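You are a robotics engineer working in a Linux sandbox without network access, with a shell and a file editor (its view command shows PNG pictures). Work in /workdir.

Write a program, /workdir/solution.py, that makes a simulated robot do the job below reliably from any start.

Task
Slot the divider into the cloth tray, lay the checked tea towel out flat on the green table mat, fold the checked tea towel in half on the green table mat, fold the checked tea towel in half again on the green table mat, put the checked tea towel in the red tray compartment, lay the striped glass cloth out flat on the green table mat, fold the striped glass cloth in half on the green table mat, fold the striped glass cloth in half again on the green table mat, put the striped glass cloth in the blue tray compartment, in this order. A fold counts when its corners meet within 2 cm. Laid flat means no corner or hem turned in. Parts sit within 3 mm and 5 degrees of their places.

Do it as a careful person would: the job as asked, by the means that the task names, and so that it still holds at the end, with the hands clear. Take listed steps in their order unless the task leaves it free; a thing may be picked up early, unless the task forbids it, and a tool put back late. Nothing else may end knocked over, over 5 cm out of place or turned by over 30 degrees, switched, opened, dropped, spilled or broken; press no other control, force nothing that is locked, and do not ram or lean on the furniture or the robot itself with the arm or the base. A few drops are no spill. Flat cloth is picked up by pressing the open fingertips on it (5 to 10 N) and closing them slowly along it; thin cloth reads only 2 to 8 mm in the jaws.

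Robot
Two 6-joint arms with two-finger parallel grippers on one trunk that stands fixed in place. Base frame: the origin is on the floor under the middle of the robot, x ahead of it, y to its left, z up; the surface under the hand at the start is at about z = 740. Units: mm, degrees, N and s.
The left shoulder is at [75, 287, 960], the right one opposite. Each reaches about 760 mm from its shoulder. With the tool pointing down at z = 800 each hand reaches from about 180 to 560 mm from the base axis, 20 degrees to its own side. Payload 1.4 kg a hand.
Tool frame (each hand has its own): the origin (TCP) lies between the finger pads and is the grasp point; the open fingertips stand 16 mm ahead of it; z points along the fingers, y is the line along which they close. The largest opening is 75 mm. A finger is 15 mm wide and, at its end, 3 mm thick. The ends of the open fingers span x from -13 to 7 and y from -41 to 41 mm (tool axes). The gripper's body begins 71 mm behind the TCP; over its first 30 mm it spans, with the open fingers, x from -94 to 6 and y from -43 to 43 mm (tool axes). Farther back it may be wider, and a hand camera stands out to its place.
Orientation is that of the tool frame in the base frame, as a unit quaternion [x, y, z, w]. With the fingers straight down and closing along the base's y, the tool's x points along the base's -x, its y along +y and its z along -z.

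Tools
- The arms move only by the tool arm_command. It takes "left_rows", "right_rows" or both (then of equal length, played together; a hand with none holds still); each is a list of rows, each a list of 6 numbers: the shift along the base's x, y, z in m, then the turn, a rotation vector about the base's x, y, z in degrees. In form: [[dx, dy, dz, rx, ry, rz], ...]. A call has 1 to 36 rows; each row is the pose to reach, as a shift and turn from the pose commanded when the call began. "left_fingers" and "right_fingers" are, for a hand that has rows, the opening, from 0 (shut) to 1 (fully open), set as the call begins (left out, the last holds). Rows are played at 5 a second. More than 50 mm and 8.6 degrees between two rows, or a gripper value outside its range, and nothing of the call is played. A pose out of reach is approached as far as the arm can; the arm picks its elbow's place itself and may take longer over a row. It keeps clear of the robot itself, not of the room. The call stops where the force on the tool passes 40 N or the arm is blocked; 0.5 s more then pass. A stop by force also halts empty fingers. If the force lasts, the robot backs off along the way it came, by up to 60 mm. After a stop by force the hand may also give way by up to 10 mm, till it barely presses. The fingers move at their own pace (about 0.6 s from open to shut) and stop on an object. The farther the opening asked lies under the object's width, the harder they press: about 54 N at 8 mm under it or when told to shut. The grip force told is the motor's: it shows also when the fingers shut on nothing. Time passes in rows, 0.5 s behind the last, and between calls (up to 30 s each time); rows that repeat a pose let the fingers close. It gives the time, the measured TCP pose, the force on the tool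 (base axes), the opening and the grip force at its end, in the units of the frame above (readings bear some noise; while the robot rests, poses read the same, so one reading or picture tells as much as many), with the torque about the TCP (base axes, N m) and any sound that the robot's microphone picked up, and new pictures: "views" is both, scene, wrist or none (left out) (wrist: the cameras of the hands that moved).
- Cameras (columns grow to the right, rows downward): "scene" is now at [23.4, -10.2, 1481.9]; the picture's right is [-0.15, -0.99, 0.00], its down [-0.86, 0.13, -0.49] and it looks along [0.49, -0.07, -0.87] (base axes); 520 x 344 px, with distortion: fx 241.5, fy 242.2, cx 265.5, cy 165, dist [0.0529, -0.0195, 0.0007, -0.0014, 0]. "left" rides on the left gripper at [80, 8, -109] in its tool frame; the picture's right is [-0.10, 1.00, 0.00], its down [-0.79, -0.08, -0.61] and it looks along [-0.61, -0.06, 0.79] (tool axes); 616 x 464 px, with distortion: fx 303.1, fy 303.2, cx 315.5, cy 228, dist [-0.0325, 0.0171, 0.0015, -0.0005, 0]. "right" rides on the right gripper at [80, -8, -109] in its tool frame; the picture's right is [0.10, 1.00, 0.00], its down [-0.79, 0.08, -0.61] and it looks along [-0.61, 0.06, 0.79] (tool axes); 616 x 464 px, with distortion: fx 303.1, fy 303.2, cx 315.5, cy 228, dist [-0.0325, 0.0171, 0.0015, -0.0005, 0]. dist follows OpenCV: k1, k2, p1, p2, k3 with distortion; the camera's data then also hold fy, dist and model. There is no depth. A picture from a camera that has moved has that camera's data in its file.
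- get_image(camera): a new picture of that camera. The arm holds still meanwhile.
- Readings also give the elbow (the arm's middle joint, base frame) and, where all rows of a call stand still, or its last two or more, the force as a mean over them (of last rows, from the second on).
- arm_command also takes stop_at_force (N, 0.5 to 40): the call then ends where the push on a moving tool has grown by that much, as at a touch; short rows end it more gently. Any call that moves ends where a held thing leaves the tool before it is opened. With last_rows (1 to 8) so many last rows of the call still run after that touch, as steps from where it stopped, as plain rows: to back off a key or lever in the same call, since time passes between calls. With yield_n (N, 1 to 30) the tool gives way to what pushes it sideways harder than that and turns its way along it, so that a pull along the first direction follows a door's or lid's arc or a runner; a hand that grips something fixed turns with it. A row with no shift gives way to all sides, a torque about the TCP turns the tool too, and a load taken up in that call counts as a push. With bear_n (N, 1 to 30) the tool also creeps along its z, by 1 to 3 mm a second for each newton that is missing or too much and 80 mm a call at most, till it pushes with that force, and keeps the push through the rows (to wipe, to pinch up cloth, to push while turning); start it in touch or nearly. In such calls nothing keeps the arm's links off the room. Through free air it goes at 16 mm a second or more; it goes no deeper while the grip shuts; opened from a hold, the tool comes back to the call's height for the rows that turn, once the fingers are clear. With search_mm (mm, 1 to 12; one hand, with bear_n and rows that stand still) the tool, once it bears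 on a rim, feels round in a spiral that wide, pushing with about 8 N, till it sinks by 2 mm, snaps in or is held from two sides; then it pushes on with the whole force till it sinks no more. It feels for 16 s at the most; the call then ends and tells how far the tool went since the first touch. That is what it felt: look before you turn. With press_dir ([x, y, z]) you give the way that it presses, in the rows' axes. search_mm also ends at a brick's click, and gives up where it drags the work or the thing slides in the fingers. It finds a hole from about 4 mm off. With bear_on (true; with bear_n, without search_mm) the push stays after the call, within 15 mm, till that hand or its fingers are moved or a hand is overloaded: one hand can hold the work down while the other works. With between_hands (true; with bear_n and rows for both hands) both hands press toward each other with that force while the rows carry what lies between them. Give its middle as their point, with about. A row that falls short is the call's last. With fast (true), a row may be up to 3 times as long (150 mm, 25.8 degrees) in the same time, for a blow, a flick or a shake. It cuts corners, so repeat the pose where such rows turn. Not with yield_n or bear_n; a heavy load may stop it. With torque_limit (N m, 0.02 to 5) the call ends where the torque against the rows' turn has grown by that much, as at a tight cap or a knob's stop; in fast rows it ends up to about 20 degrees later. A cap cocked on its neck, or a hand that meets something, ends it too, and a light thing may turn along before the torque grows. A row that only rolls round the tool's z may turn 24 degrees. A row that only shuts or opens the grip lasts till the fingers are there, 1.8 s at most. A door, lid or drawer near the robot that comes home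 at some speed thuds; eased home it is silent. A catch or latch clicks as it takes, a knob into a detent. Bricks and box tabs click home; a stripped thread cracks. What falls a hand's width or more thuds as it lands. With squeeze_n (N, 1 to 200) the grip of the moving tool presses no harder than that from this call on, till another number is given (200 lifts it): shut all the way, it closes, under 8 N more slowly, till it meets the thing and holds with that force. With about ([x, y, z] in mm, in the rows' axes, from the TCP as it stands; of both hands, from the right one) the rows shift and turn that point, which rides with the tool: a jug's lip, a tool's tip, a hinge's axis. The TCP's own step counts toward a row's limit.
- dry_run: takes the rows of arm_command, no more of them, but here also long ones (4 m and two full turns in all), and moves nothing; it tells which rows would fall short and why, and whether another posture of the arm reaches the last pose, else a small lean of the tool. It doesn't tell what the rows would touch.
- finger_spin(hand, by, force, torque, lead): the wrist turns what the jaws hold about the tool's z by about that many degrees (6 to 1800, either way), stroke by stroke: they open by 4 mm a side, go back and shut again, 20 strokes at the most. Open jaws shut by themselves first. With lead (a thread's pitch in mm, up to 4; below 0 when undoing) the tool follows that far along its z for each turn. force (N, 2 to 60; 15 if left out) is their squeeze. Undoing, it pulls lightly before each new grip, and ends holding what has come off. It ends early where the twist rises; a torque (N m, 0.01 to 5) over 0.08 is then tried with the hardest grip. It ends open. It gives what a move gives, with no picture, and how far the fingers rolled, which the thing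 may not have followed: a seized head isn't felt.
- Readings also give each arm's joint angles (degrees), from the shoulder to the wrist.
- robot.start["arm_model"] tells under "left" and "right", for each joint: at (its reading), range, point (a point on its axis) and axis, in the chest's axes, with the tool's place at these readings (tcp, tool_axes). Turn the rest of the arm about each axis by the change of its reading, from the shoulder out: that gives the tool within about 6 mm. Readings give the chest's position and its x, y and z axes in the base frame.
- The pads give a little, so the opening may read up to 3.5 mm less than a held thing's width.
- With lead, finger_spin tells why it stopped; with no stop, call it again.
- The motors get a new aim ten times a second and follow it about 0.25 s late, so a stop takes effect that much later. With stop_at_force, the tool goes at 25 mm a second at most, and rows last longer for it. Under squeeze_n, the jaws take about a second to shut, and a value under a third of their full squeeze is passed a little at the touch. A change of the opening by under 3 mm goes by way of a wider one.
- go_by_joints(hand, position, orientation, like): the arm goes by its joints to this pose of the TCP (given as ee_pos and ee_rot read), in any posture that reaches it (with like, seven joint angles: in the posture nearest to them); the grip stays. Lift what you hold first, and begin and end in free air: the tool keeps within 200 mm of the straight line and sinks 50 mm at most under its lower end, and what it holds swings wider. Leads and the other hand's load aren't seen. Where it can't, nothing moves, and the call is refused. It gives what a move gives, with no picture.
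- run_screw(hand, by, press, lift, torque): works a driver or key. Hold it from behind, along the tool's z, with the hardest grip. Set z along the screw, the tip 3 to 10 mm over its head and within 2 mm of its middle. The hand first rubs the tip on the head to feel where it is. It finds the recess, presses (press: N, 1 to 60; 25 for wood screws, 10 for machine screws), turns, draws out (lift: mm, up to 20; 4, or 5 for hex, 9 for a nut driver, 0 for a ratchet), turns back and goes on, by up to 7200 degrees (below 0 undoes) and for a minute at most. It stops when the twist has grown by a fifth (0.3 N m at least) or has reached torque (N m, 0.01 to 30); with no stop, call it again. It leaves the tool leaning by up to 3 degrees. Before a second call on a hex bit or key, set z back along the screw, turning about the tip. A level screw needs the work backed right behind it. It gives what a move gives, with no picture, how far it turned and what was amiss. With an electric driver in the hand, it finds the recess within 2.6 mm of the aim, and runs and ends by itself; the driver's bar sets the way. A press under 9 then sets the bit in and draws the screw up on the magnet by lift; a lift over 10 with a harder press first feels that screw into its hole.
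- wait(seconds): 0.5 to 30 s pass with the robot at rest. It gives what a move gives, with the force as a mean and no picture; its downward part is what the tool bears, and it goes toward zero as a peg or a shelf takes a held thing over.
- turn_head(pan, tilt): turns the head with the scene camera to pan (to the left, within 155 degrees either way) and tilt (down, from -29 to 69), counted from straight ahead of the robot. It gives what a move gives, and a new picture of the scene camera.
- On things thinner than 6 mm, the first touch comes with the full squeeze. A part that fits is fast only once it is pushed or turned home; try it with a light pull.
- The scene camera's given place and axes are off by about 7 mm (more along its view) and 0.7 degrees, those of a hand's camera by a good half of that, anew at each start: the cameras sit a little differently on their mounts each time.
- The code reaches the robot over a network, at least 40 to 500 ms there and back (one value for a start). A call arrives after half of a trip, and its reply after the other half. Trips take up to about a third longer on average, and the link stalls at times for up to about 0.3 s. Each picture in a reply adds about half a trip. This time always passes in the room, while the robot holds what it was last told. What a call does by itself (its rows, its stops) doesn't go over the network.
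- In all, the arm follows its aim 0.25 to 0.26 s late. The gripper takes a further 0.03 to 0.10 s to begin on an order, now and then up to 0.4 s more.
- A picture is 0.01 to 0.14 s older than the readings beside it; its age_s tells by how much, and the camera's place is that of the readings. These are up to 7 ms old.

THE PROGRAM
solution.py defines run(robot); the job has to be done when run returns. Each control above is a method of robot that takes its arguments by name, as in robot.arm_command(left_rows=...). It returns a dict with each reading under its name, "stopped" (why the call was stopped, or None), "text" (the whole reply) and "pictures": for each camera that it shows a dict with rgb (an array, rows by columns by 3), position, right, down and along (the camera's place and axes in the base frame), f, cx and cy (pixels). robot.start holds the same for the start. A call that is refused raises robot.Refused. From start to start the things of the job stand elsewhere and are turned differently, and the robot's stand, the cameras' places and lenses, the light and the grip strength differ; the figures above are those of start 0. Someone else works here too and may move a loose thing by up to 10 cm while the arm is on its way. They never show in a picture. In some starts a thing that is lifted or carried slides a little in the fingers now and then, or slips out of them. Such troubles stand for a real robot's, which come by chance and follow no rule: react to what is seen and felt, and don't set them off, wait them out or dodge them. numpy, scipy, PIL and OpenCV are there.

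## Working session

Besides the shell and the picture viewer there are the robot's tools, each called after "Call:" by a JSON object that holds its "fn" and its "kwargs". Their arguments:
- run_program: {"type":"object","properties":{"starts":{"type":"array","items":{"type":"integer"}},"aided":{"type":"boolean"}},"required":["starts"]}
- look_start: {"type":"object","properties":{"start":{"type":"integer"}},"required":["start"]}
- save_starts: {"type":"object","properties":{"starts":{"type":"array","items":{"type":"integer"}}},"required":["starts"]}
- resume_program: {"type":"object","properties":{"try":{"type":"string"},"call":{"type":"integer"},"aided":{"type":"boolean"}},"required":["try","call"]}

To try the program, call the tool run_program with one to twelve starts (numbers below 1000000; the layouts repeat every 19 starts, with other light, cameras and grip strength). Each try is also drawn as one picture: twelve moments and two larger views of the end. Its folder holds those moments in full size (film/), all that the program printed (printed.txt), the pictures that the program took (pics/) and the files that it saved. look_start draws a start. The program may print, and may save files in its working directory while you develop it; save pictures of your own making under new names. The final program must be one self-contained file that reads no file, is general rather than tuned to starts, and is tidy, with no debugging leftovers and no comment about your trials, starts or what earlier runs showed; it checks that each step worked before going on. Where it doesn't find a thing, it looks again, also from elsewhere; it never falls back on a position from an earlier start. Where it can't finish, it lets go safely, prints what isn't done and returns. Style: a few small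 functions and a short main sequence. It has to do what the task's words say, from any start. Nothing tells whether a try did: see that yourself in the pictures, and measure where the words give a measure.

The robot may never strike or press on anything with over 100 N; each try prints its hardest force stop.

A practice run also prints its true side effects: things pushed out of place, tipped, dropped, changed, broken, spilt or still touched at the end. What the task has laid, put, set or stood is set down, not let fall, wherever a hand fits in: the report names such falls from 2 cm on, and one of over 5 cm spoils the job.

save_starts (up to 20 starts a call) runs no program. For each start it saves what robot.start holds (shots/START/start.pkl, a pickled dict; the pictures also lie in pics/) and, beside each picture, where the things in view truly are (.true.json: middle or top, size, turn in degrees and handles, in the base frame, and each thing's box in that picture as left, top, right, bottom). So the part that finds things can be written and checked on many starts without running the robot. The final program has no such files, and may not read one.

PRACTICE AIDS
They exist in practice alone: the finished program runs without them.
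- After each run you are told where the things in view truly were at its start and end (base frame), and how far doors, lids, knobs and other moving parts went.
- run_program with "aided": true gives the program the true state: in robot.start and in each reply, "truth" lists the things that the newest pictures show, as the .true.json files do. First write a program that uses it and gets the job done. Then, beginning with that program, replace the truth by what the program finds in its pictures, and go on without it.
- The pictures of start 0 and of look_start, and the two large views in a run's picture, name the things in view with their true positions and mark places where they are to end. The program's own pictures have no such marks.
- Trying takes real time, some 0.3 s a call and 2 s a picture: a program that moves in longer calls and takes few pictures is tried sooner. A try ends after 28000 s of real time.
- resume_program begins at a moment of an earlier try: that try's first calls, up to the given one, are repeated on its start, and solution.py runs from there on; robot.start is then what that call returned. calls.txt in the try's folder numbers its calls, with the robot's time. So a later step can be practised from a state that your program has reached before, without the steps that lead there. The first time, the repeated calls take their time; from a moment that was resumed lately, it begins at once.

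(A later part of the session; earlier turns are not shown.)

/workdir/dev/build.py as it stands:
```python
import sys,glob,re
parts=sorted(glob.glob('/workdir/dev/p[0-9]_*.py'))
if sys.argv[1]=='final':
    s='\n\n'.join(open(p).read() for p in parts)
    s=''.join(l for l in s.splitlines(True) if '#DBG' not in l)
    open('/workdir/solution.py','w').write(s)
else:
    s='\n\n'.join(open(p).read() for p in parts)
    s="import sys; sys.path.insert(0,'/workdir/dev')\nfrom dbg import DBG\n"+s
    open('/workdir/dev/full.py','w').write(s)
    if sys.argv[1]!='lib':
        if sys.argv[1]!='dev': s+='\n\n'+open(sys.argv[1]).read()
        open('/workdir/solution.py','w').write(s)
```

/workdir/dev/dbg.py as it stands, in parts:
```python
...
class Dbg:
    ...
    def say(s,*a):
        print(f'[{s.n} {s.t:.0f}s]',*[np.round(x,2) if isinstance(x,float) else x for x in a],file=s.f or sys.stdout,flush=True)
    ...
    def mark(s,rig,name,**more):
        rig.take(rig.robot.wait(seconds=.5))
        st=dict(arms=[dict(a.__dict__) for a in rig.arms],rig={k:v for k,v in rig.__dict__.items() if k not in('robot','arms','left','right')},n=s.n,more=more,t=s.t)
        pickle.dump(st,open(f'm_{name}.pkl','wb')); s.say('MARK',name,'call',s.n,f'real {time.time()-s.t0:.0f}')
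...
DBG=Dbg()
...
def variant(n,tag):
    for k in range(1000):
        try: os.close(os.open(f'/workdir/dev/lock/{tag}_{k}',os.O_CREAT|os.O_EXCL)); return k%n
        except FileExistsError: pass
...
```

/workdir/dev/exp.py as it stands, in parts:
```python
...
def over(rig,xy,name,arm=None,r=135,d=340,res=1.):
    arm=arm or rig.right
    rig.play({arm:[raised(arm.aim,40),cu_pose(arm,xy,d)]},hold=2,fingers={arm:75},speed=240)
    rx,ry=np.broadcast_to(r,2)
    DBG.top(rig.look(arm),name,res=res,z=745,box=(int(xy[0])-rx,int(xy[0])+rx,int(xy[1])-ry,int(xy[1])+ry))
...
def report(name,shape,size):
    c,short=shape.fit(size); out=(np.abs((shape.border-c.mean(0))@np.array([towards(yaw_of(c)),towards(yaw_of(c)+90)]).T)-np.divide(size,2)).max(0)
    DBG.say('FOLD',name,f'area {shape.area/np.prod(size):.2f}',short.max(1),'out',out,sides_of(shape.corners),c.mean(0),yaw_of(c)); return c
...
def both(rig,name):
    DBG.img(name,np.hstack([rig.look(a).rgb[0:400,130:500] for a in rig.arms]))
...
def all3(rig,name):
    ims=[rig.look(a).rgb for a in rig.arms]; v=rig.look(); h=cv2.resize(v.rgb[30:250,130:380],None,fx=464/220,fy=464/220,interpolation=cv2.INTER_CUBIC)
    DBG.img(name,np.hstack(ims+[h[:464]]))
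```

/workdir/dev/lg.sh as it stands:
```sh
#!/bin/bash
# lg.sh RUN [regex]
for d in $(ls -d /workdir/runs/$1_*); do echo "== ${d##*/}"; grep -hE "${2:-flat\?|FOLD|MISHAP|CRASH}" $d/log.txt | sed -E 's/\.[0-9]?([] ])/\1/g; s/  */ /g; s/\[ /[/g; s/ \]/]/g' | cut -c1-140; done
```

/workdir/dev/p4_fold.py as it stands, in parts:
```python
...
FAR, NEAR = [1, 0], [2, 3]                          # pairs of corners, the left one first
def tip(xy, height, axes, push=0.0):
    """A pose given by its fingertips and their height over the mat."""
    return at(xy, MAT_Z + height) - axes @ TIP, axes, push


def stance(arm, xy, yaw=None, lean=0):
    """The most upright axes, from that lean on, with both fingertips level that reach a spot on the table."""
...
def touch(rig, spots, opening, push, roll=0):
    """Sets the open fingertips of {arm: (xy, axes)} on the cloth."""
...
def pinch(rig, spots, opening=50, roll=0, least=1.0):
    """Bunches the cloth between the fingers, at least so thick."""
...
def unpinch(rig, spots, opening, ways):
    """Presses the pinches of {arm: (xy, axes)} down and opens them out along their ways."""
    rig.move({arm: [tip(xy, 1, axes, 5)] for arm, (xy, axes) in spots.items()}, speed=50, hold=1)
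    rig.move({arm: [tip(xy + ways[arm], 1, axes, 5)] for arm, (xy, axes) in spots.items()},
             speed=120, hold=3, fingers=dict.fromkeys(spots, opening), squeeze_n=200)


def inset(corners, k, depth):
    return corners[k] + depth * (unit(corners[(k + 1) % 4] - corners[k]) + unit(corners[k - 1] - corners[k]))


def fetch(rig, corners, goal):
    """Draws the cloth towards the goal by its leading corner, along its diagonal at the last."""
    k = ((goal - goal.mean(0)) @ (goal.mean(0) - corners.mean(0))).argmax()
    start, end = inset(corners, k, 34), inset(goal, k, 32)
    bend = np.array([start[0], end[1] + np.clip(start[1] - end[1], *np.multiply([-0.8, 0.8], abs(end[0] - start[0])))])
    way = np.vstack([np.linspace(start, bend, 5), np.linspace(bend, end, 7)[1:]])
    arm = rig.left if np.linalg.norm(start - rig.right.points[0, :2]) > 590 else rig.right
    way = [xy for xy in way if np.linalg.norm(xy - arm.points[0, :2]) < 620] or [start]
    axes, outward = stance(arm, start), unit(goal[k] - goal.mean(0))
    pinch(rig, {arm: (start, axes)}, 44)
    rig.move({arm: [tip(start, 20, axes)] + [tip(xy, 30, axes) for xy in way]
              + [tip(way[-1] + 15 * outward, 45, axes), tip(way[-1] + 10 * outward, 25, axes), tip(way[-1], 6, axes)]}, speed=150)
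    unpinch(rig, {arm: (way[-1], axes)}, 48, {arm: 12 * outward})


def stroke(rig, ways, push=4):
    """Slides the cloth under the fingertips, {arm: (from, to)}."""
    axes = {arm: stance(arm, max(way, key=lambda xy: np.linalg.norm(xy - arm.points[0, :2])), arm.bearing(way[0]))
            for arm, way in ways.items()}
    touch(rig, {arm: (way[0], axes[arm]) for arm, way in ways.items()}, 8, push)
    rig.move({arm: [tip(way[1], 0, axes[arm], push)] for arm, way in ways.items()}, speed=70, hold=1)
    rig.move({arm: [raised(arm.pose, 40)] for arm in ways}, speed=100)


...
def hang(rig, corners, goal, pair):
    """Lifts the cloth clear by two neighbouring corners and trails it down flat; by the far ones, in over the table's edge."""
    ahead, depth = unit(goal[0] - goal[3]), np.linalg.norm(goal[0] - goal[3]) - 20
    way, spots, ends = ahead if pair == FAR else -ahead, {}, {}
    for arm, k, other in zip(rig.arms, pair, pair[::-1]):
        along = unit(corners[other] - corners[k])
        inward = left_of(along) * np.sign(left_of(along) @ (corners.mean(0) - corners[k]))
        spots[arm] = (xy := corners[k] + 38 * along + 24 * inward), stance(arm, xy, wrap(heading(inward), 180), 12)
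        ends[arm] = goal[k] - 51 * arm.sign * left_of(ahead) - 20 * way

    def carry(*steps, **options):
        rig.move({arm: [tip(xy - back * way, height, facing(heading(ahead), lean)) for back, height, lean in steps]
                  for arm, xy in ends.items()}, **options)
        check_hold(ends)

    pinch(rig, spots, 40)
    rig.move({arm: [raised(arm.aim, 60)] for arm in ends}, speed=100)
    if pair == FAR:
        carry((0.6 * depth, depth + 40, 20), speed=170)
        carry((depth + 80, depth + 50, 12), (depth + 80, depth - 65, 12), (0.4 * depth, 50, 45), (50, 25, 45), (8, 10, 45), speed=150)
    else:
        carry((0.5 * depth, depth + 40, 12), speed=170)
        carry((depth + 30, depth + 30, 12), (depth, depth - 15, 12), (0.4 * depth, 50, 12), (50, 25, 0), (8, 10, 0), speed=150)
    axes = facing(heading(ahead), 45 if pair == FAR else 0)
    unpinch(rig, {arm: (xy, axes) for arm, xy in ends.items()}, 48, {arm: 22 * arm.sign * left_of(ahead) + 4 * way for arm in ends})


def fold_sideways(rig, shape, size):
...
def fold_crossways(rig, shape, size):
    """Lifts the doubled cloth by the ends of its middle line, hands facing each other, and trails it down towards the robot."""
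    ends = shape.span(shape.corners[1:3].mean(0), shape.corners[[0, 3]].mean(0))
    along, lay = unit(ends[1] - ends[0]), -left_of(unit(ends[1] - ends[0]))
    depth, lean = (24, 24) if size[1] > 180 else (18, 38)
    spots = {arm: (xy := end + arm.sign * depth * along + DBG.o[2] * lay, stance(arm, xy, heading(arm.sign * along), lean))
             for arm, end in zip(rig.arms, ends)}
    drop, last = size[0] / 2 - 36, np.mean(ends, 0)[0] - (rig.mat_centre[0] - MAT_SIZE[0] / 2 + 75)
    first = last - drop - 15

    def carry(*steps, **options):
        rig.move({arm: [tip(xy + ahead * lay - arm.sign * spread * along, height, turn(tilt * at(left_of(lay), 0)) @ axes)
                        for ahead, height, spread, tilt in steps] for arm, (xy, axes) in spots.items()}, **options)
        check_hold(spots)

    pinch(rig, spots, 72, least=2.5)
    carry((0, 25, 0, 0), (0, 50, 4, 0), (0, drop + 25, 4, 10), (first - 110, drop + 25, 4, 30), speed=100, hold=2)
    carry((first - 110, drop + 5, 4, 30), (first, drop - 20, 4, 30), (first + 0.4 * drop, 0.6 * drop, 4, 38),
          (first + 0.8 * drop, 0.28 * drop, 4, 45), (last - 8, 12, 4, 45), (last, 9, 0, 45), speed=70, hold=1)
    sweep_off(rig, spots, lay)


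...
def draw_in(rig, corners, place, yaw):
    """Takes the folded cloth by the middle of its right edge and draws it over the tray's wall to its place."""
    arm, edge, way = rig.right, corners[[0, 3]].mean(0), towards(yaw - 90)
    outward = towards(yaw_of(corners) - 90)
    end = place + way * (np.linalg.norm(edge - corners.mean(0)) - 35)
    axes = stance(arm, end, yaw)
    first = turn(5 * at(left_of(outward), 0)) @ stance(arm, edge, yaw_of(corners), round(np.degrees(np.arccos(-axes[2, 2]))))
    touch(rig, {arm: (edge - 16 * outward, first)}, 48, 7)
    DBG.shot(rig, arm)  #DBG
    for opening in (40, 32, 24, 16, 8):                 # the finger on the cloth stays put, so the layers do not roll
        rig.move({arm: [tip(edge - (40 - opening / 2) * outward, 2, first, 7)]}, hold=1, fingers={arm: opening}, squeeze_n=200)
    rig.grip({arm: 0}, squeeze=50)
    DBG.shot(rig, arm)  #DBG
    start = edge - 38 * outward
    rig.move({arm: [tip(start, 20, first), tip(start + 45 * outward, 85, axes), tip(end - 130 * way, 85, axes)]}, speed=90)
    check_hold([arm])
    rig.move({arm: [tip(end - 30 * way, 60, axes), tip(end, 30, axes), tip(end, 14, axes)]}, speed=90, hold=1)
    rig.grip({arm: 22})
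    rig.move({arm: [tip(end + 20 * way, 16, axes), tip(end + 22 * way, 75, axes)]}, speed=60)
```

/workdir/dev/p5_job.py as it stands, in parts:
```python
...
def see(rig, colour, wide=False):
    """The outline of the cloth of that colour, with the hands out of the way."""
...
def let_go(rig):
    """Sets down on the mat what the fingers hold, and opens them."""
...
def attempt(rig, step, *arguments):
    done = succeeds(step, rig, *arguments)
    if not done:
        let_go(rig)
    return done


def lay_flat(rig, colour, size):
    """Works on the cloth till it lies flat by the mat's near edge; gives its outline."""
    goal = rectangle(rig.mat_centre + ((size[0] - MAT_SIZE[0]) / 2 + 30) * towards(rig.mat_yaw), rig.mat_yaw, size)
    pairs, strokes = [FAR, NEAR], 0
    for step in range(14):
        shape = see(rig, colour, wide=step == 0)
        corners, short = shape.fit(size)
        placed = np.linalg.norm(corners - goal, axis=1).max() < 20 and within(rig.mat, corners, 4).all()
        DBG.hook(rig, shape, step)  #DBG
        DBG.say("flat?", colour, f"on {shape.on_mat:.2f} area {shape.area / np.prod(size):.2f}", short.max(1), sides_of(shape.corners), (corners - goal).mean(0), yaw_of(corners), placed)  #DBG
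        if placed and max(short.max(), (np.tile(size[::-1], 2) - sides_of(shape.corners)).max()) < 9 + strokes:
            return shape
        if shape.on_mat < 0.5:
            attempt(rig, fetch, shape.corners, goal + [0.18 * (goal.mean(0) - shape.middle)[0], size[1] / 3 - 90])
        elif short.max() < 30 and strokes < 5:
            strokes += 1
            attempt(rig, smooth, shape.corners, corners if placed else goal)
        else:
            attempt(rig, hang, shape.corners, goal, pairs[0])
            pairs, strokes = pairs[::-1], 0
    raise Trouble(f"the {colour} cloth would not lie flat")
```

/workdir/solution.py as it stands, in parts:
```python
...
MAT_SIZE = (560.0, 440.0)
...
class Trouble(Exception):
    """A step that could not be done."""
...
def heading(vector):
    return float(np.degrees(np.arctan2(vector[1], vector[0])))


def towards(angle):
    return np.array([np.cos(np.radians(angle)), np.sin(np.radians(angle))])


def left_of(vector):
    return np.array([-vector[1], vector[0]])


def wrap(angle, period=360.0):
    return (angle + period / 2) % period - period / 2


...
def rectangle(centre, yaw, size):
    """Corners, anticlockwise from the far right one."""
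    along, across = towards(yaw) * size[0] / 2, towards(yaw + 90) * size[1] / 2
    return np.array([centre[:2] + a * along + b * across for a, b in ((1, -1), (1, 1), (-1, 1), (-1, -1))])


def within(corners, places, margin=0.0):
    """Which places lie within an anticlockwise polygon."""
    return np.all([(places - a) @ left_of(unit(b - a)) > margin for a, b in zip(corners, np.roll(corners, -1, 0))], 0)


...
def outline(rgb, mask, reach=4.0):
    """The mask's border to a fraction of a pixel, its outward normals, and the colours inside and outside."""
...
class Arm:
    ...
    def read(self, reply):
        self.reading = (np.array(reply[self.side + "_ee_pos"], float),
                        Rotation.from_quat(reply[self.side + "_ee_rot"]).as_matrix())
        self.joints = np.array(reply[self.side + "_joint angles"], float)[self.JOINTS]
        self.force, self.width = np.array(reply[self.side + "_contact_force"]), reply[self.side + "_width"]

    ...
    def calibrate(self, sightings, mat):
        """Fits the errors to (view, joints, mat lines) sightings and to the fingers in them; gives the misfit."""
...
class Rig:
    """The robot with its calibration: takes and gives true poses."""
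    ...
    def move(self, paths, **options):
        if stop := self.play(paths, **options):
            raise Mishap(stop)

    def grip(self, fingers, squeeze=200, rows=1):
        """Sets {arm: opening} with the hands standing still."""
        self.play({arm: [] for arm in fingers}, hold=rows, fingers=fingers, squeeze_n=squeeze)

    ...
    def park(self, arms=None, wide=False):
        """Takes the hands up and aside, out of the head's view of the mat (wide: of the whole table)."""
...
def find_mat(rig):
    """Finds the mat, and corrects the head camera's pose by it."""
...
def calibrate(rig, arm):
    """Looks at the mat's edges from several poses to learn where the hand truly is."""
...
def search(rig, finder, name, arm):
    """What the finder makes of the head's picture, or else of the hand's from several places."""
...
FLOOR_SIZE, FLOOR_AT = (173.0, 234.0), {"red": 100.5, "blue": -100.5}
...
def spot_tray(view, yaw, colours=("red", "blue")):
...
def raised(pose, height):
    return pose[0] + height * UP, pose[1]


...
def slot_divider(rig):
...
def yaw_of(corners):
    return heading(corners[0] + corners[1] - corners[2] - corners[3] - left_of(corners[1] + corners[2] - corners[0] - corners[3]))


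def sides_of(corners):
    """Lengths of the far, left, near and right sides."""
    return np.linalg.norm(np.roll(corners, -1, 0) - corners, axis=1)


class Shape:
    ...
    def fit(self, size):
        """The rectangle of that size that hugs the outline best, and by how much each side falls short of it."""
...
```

View /workdir/v1.png

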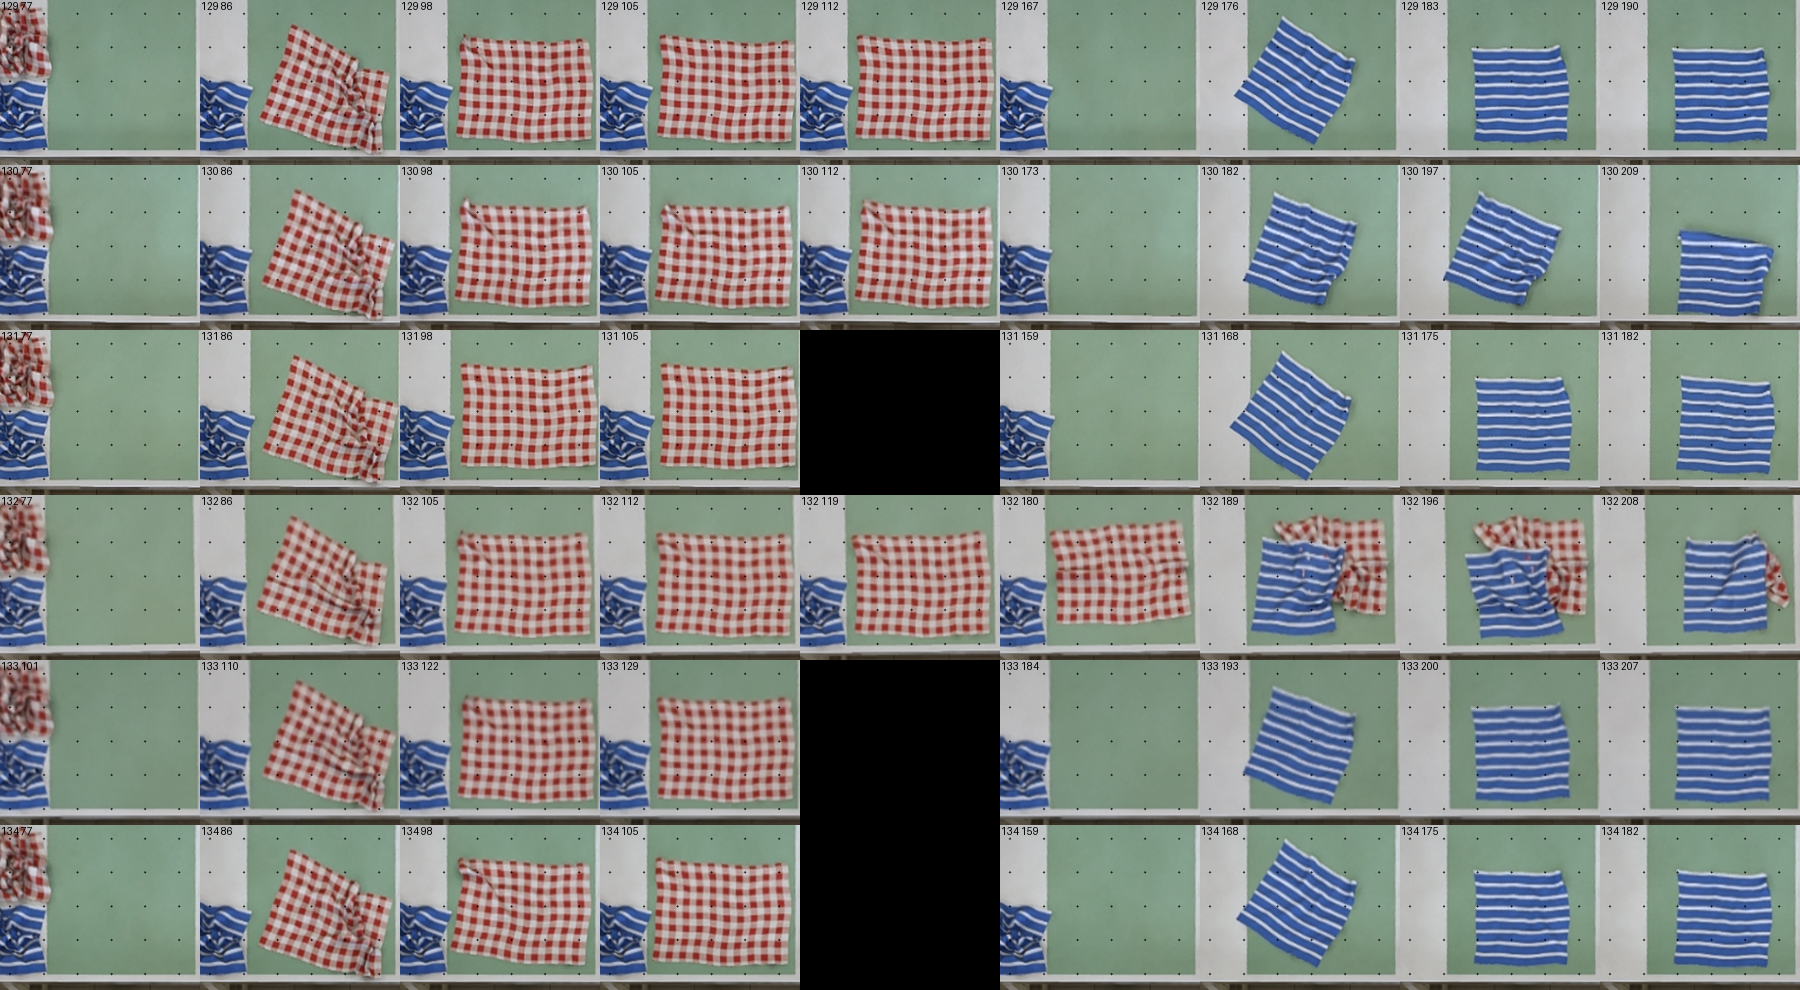

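View /workdir/v.png

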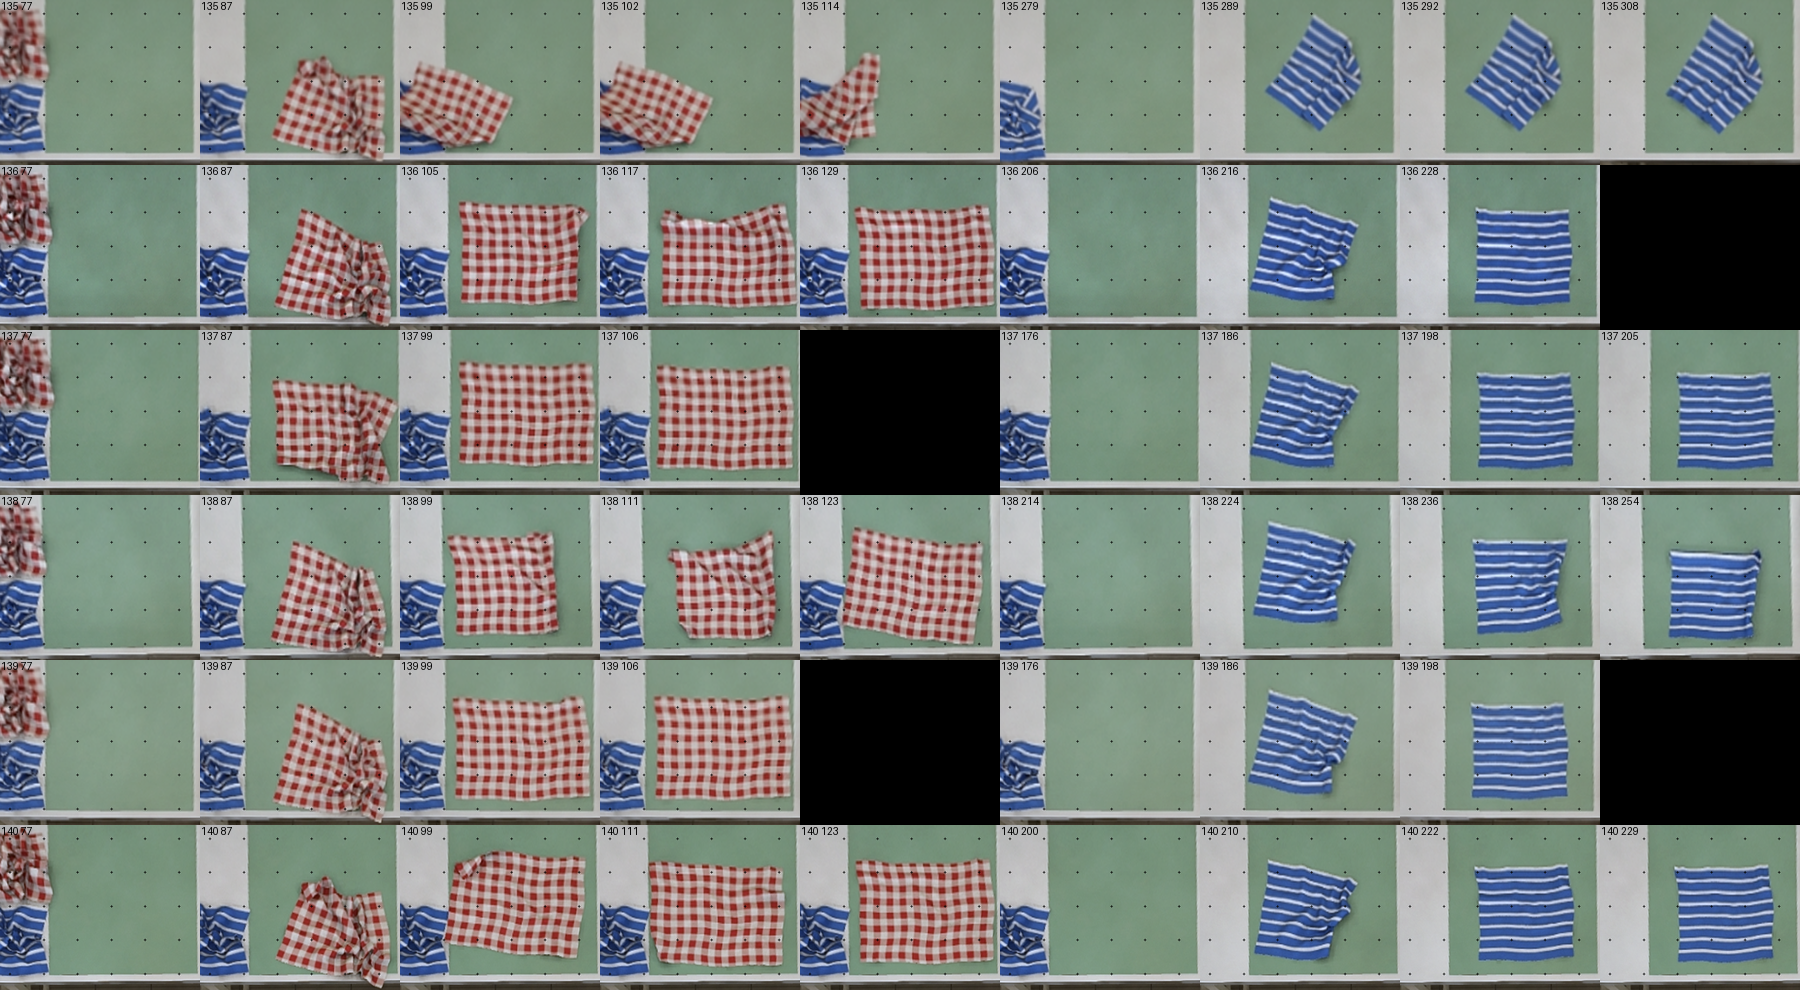

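```bash
cd /workdir; python3 - <<'E'
import re
p='dev/p4_fold.py'; s=open(p).read()
a=s.index('def fetch('); b=s.index('def stroke(')
s=s[:a]+'''def fetch(rig, corners, goal):
    """Draws the cloth towards the goal by its leading corner, along its diagonal at the last."""
    k = ((goal - goal.mean(0)) @ (goal.mean(0) - corners.mean(0))).argmax()
    start, end = inset(corners, k, 16 if DBG.slide else 22), inset(goal, k, 10 if DBG.slide else 20)
    bend = np.array([start[0], end[1] + np.clip(start[1] - end[1], *np.multiply([-0.8, 0.8], abs(end[0] - start[0])))])
    way = np.vstack([np.linspace(start, bend, 5), np.linspace(bend, end, 7)[1:]])
    arm = rig.left if np.linalg.norm(start - rig.right.points[0, :2]) > 590 else rig.right
    way = [xy for xy in way if np.linalg.norm(xy - arm.points[0, :2]) < 620] or [start]
    axes = stance(arm, start)
    if DBG.slide:
        touch(rig, {arm: (start, axes)}, 8, 5)
        rig.move({arm: [tip(xy, 0, axes, 5) for xy in way]}, speed=110, hold=1)
        rig.move({arm: [raised(arm.pose, 40)]}, speed=100)
        return
    pinch(rig, {arm: (start, axes)})
    rig.move({arm: [tip(start, 20, axes)] + [tip(xy, 25, axes) for xy in way] + [tip(way[-1], 4, axes)]}, speed=150, hold=1)
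    rig.grip({arm: 40})


'''+s[b:]
s=s.replace('''    pinch(rig, spots, 72, least=2.5)
''','''    pinch(rig, spots, 72, least=2.5)
    DBG.both(rig, "pinch2")  #DBG
''').replace('''(first - 110, drop + 25, 4, 30), speed=100, hold=2)
''','''(first - 110, drop + 25, 4, 30), speed=100, hold=2)
    DBG.all3(rig, "hang2")  #DBG
''').replace("    DBG.shot(rig, arm)  #DBG\n","")
s=s.replace('''    unpinch(rig, {arm: (xy, axes) for arm, xy in ends.items()}, 48, {arm: 22 * arm.sign * left_of(ahead) + 4 * way for arm in ends})
''','''    unpinch(rig, {arm: (xy, axes) for arm, xy in ends.items()}, 48, {arm: 22 * arm.sign * left_of(ahead) + 4 * way for arm in ends})
    rig.move({arm: [raised(arm.pose, 25), raised(arm.pose, 70)] for arm in ends}, speed=100, fingers=dict.fromkeys(ends, 60))
''')
open(p,'w').write(s)
p='dev/p5_job.py'; s=open(p).read()
a=s.index('def lay_flat(')
s=s[:a]+'''def lay_flat(rig, colour, size):
    """Works on the cloth till it lies flat by the mat's near edge; gives its outline."""
    goal = rectangle(rig.mat_centre + ((size[0] - MAT_SIZE[0]) / 2 + 30) * towards(rig.mat_yaw), rig.mat_yaw, size)
    pairs, faults = [FAR, NEAR], []
    for step in range(20):
        shape = see(rig, colour, wide=step == 0)
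        corners, short = shape.fit(size)
        placed = np.linalg.norm(corners - goal, axis=1).max() < 20 and within(rig.mat, corners, 4).all()
        fault = max(short.max(), (np.tile(size[::-1], 2) - sides_of(shape.corners)).max())
        DBG.say("flat?", colour, f"on {shape.on_mat:.2f} area {shape.area / np.prod(size):.2f}", short.max(1), sides_of(shape.corners), (corners - goal).mean(0), yaw_of(corners), placed)  #DBG
        if placed and fault < 9 + len(faults):
            return shape
        if shape.on_mat < 0.5:
            attempt(rig, fetch, shape.corners, goal + [0.18 * (goal.mean(0) - shape.middle)[0], size[1] / 3 - 90])
        elif len(faults) < 2 or len(faults) < 6 and (fault < 20 or fault < faults[-2] - 10):
            faults.append(fault)
            attempt(rig, smooth, shape.corners, corners if placed else goal)
        else:
            attempt(rig, hang, shape.corners, goal, pairs[0])
            pairs, faults = pairs[::-1], []
    raise Trouble("it would not lie flat")


def fold_twice(rig, colour, size):
    """Lays the cloth flat and folds it twice; gives its outline."""
    shape = lay_flat(rig, colour, size)
    DBG.mark(rig, "flat" + colour)  #DBG
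    for fold, share in ((fold_sideways, (1, 0.5)), (fold_crossways, (0.5, 1))):
        if not attempt(rig, fold, shape, size):
            raise Trouble("a fold failed")
        shape, size = see(rig, colour), np.multiply(size, share)
        DBG.folded(rig, colour, shape, size, share)  #DBG
    return shape


def put_away(rig, colour, shape, free):
    """Brings the folded cloth level with its compartment and draws it in."""
    rig.park(wide=True)
    tray = search(rig, lambda view: spot_tray(view, rig.mat_yaw, free), "tray", rig.right)
    place, yaw = (tray[0] + tray[1][:, 0] * FLOOR_AT[colour])[:2], heading(tray[1][:, 0])
    if abs((shape.middle - place) @ towards(yaw)) > 25:
        attempt(rig, slide, shape.corners, place + 290 * towards(yaw + 90), yaw)
        shape = see(rig, colour)
    if not attempt(rig, draw_in, shape.corners, place, yaw):
        raise Trouble("it is not in its compartment")
    DBG.over(rig, place, "put")  #DBG


def run(robot):
    robot = DBG.wrap(robot)  #DBG
    rig, left_to_do = Rig(robot), ["the divider", "the checked tea towel", "the striped glass cloth"]
    try:
        rig.park(wide=True)
        find_mat(rig)
        for arm in rig.arms:
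            calibrate(rig, arm)
            rig.park(wide=True)
        DBG.mark(rig, "cal")  #DBG
        slot_divider(rig)
        left_to_do.pop(0)
        for size, free in (((300, 400), ("red", "blue")), ((280, 280), ("blue",))):
            put_away(rig, free[0], fold_twice(rig, free[0], size), free)
            left_to_do.pop(0)
    except Trouble as trouble:
        let_go(rig)
        print(f"Not done: {', '.join(left_to_do)} ({trouble}).")
        DBG.say("TROUBLE", trouble)  #DBG
    rig.park(wide=True)
'''
open(p,'w').write(s)
E
cat >> dev/exp.py <<'E'
def folded(rig,colour,shape,size,share):
    n='half' if share[0]==1 else 'quarter'
    q=report(n,shape,size)
    if n=='half': over(rig,q.mean(0),'half',rig.left,(175,135),420,1.3)
    else: over(rig,q.mean(0),'quarter')
    rig.park(); DBG.mark(rig,n+colour)
DBG.folded=folded; DBG.over=over; DBG.both=both; DBG.all3=all3; DBG.watch=''
E
cat > dev/e24.py <<'E'
exec(open('/workdir/dev/exp.py').read())
job=run
@guarded
def run(robot):
    V=DBG.variant(2,'s'); DBG.slide=V; DBG.o=(-2,-2,2); w=DBG.wrap
    def wr(r):
        p=w(r); DBG.say('VARIANT',V); return p
    DBG.wrap=wr
    job(robot)
E
sed -i 's/MISHAP|CRASH}/MISHAP|CRASH|TROUBLE|VARI}/' dev/lg.sh; python3 dev/build.py dev/e24.py; python3 -m pyflakes solution.py 2>/dev/null | head; python3 -c "import solution"
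```

```text
(no output)
```

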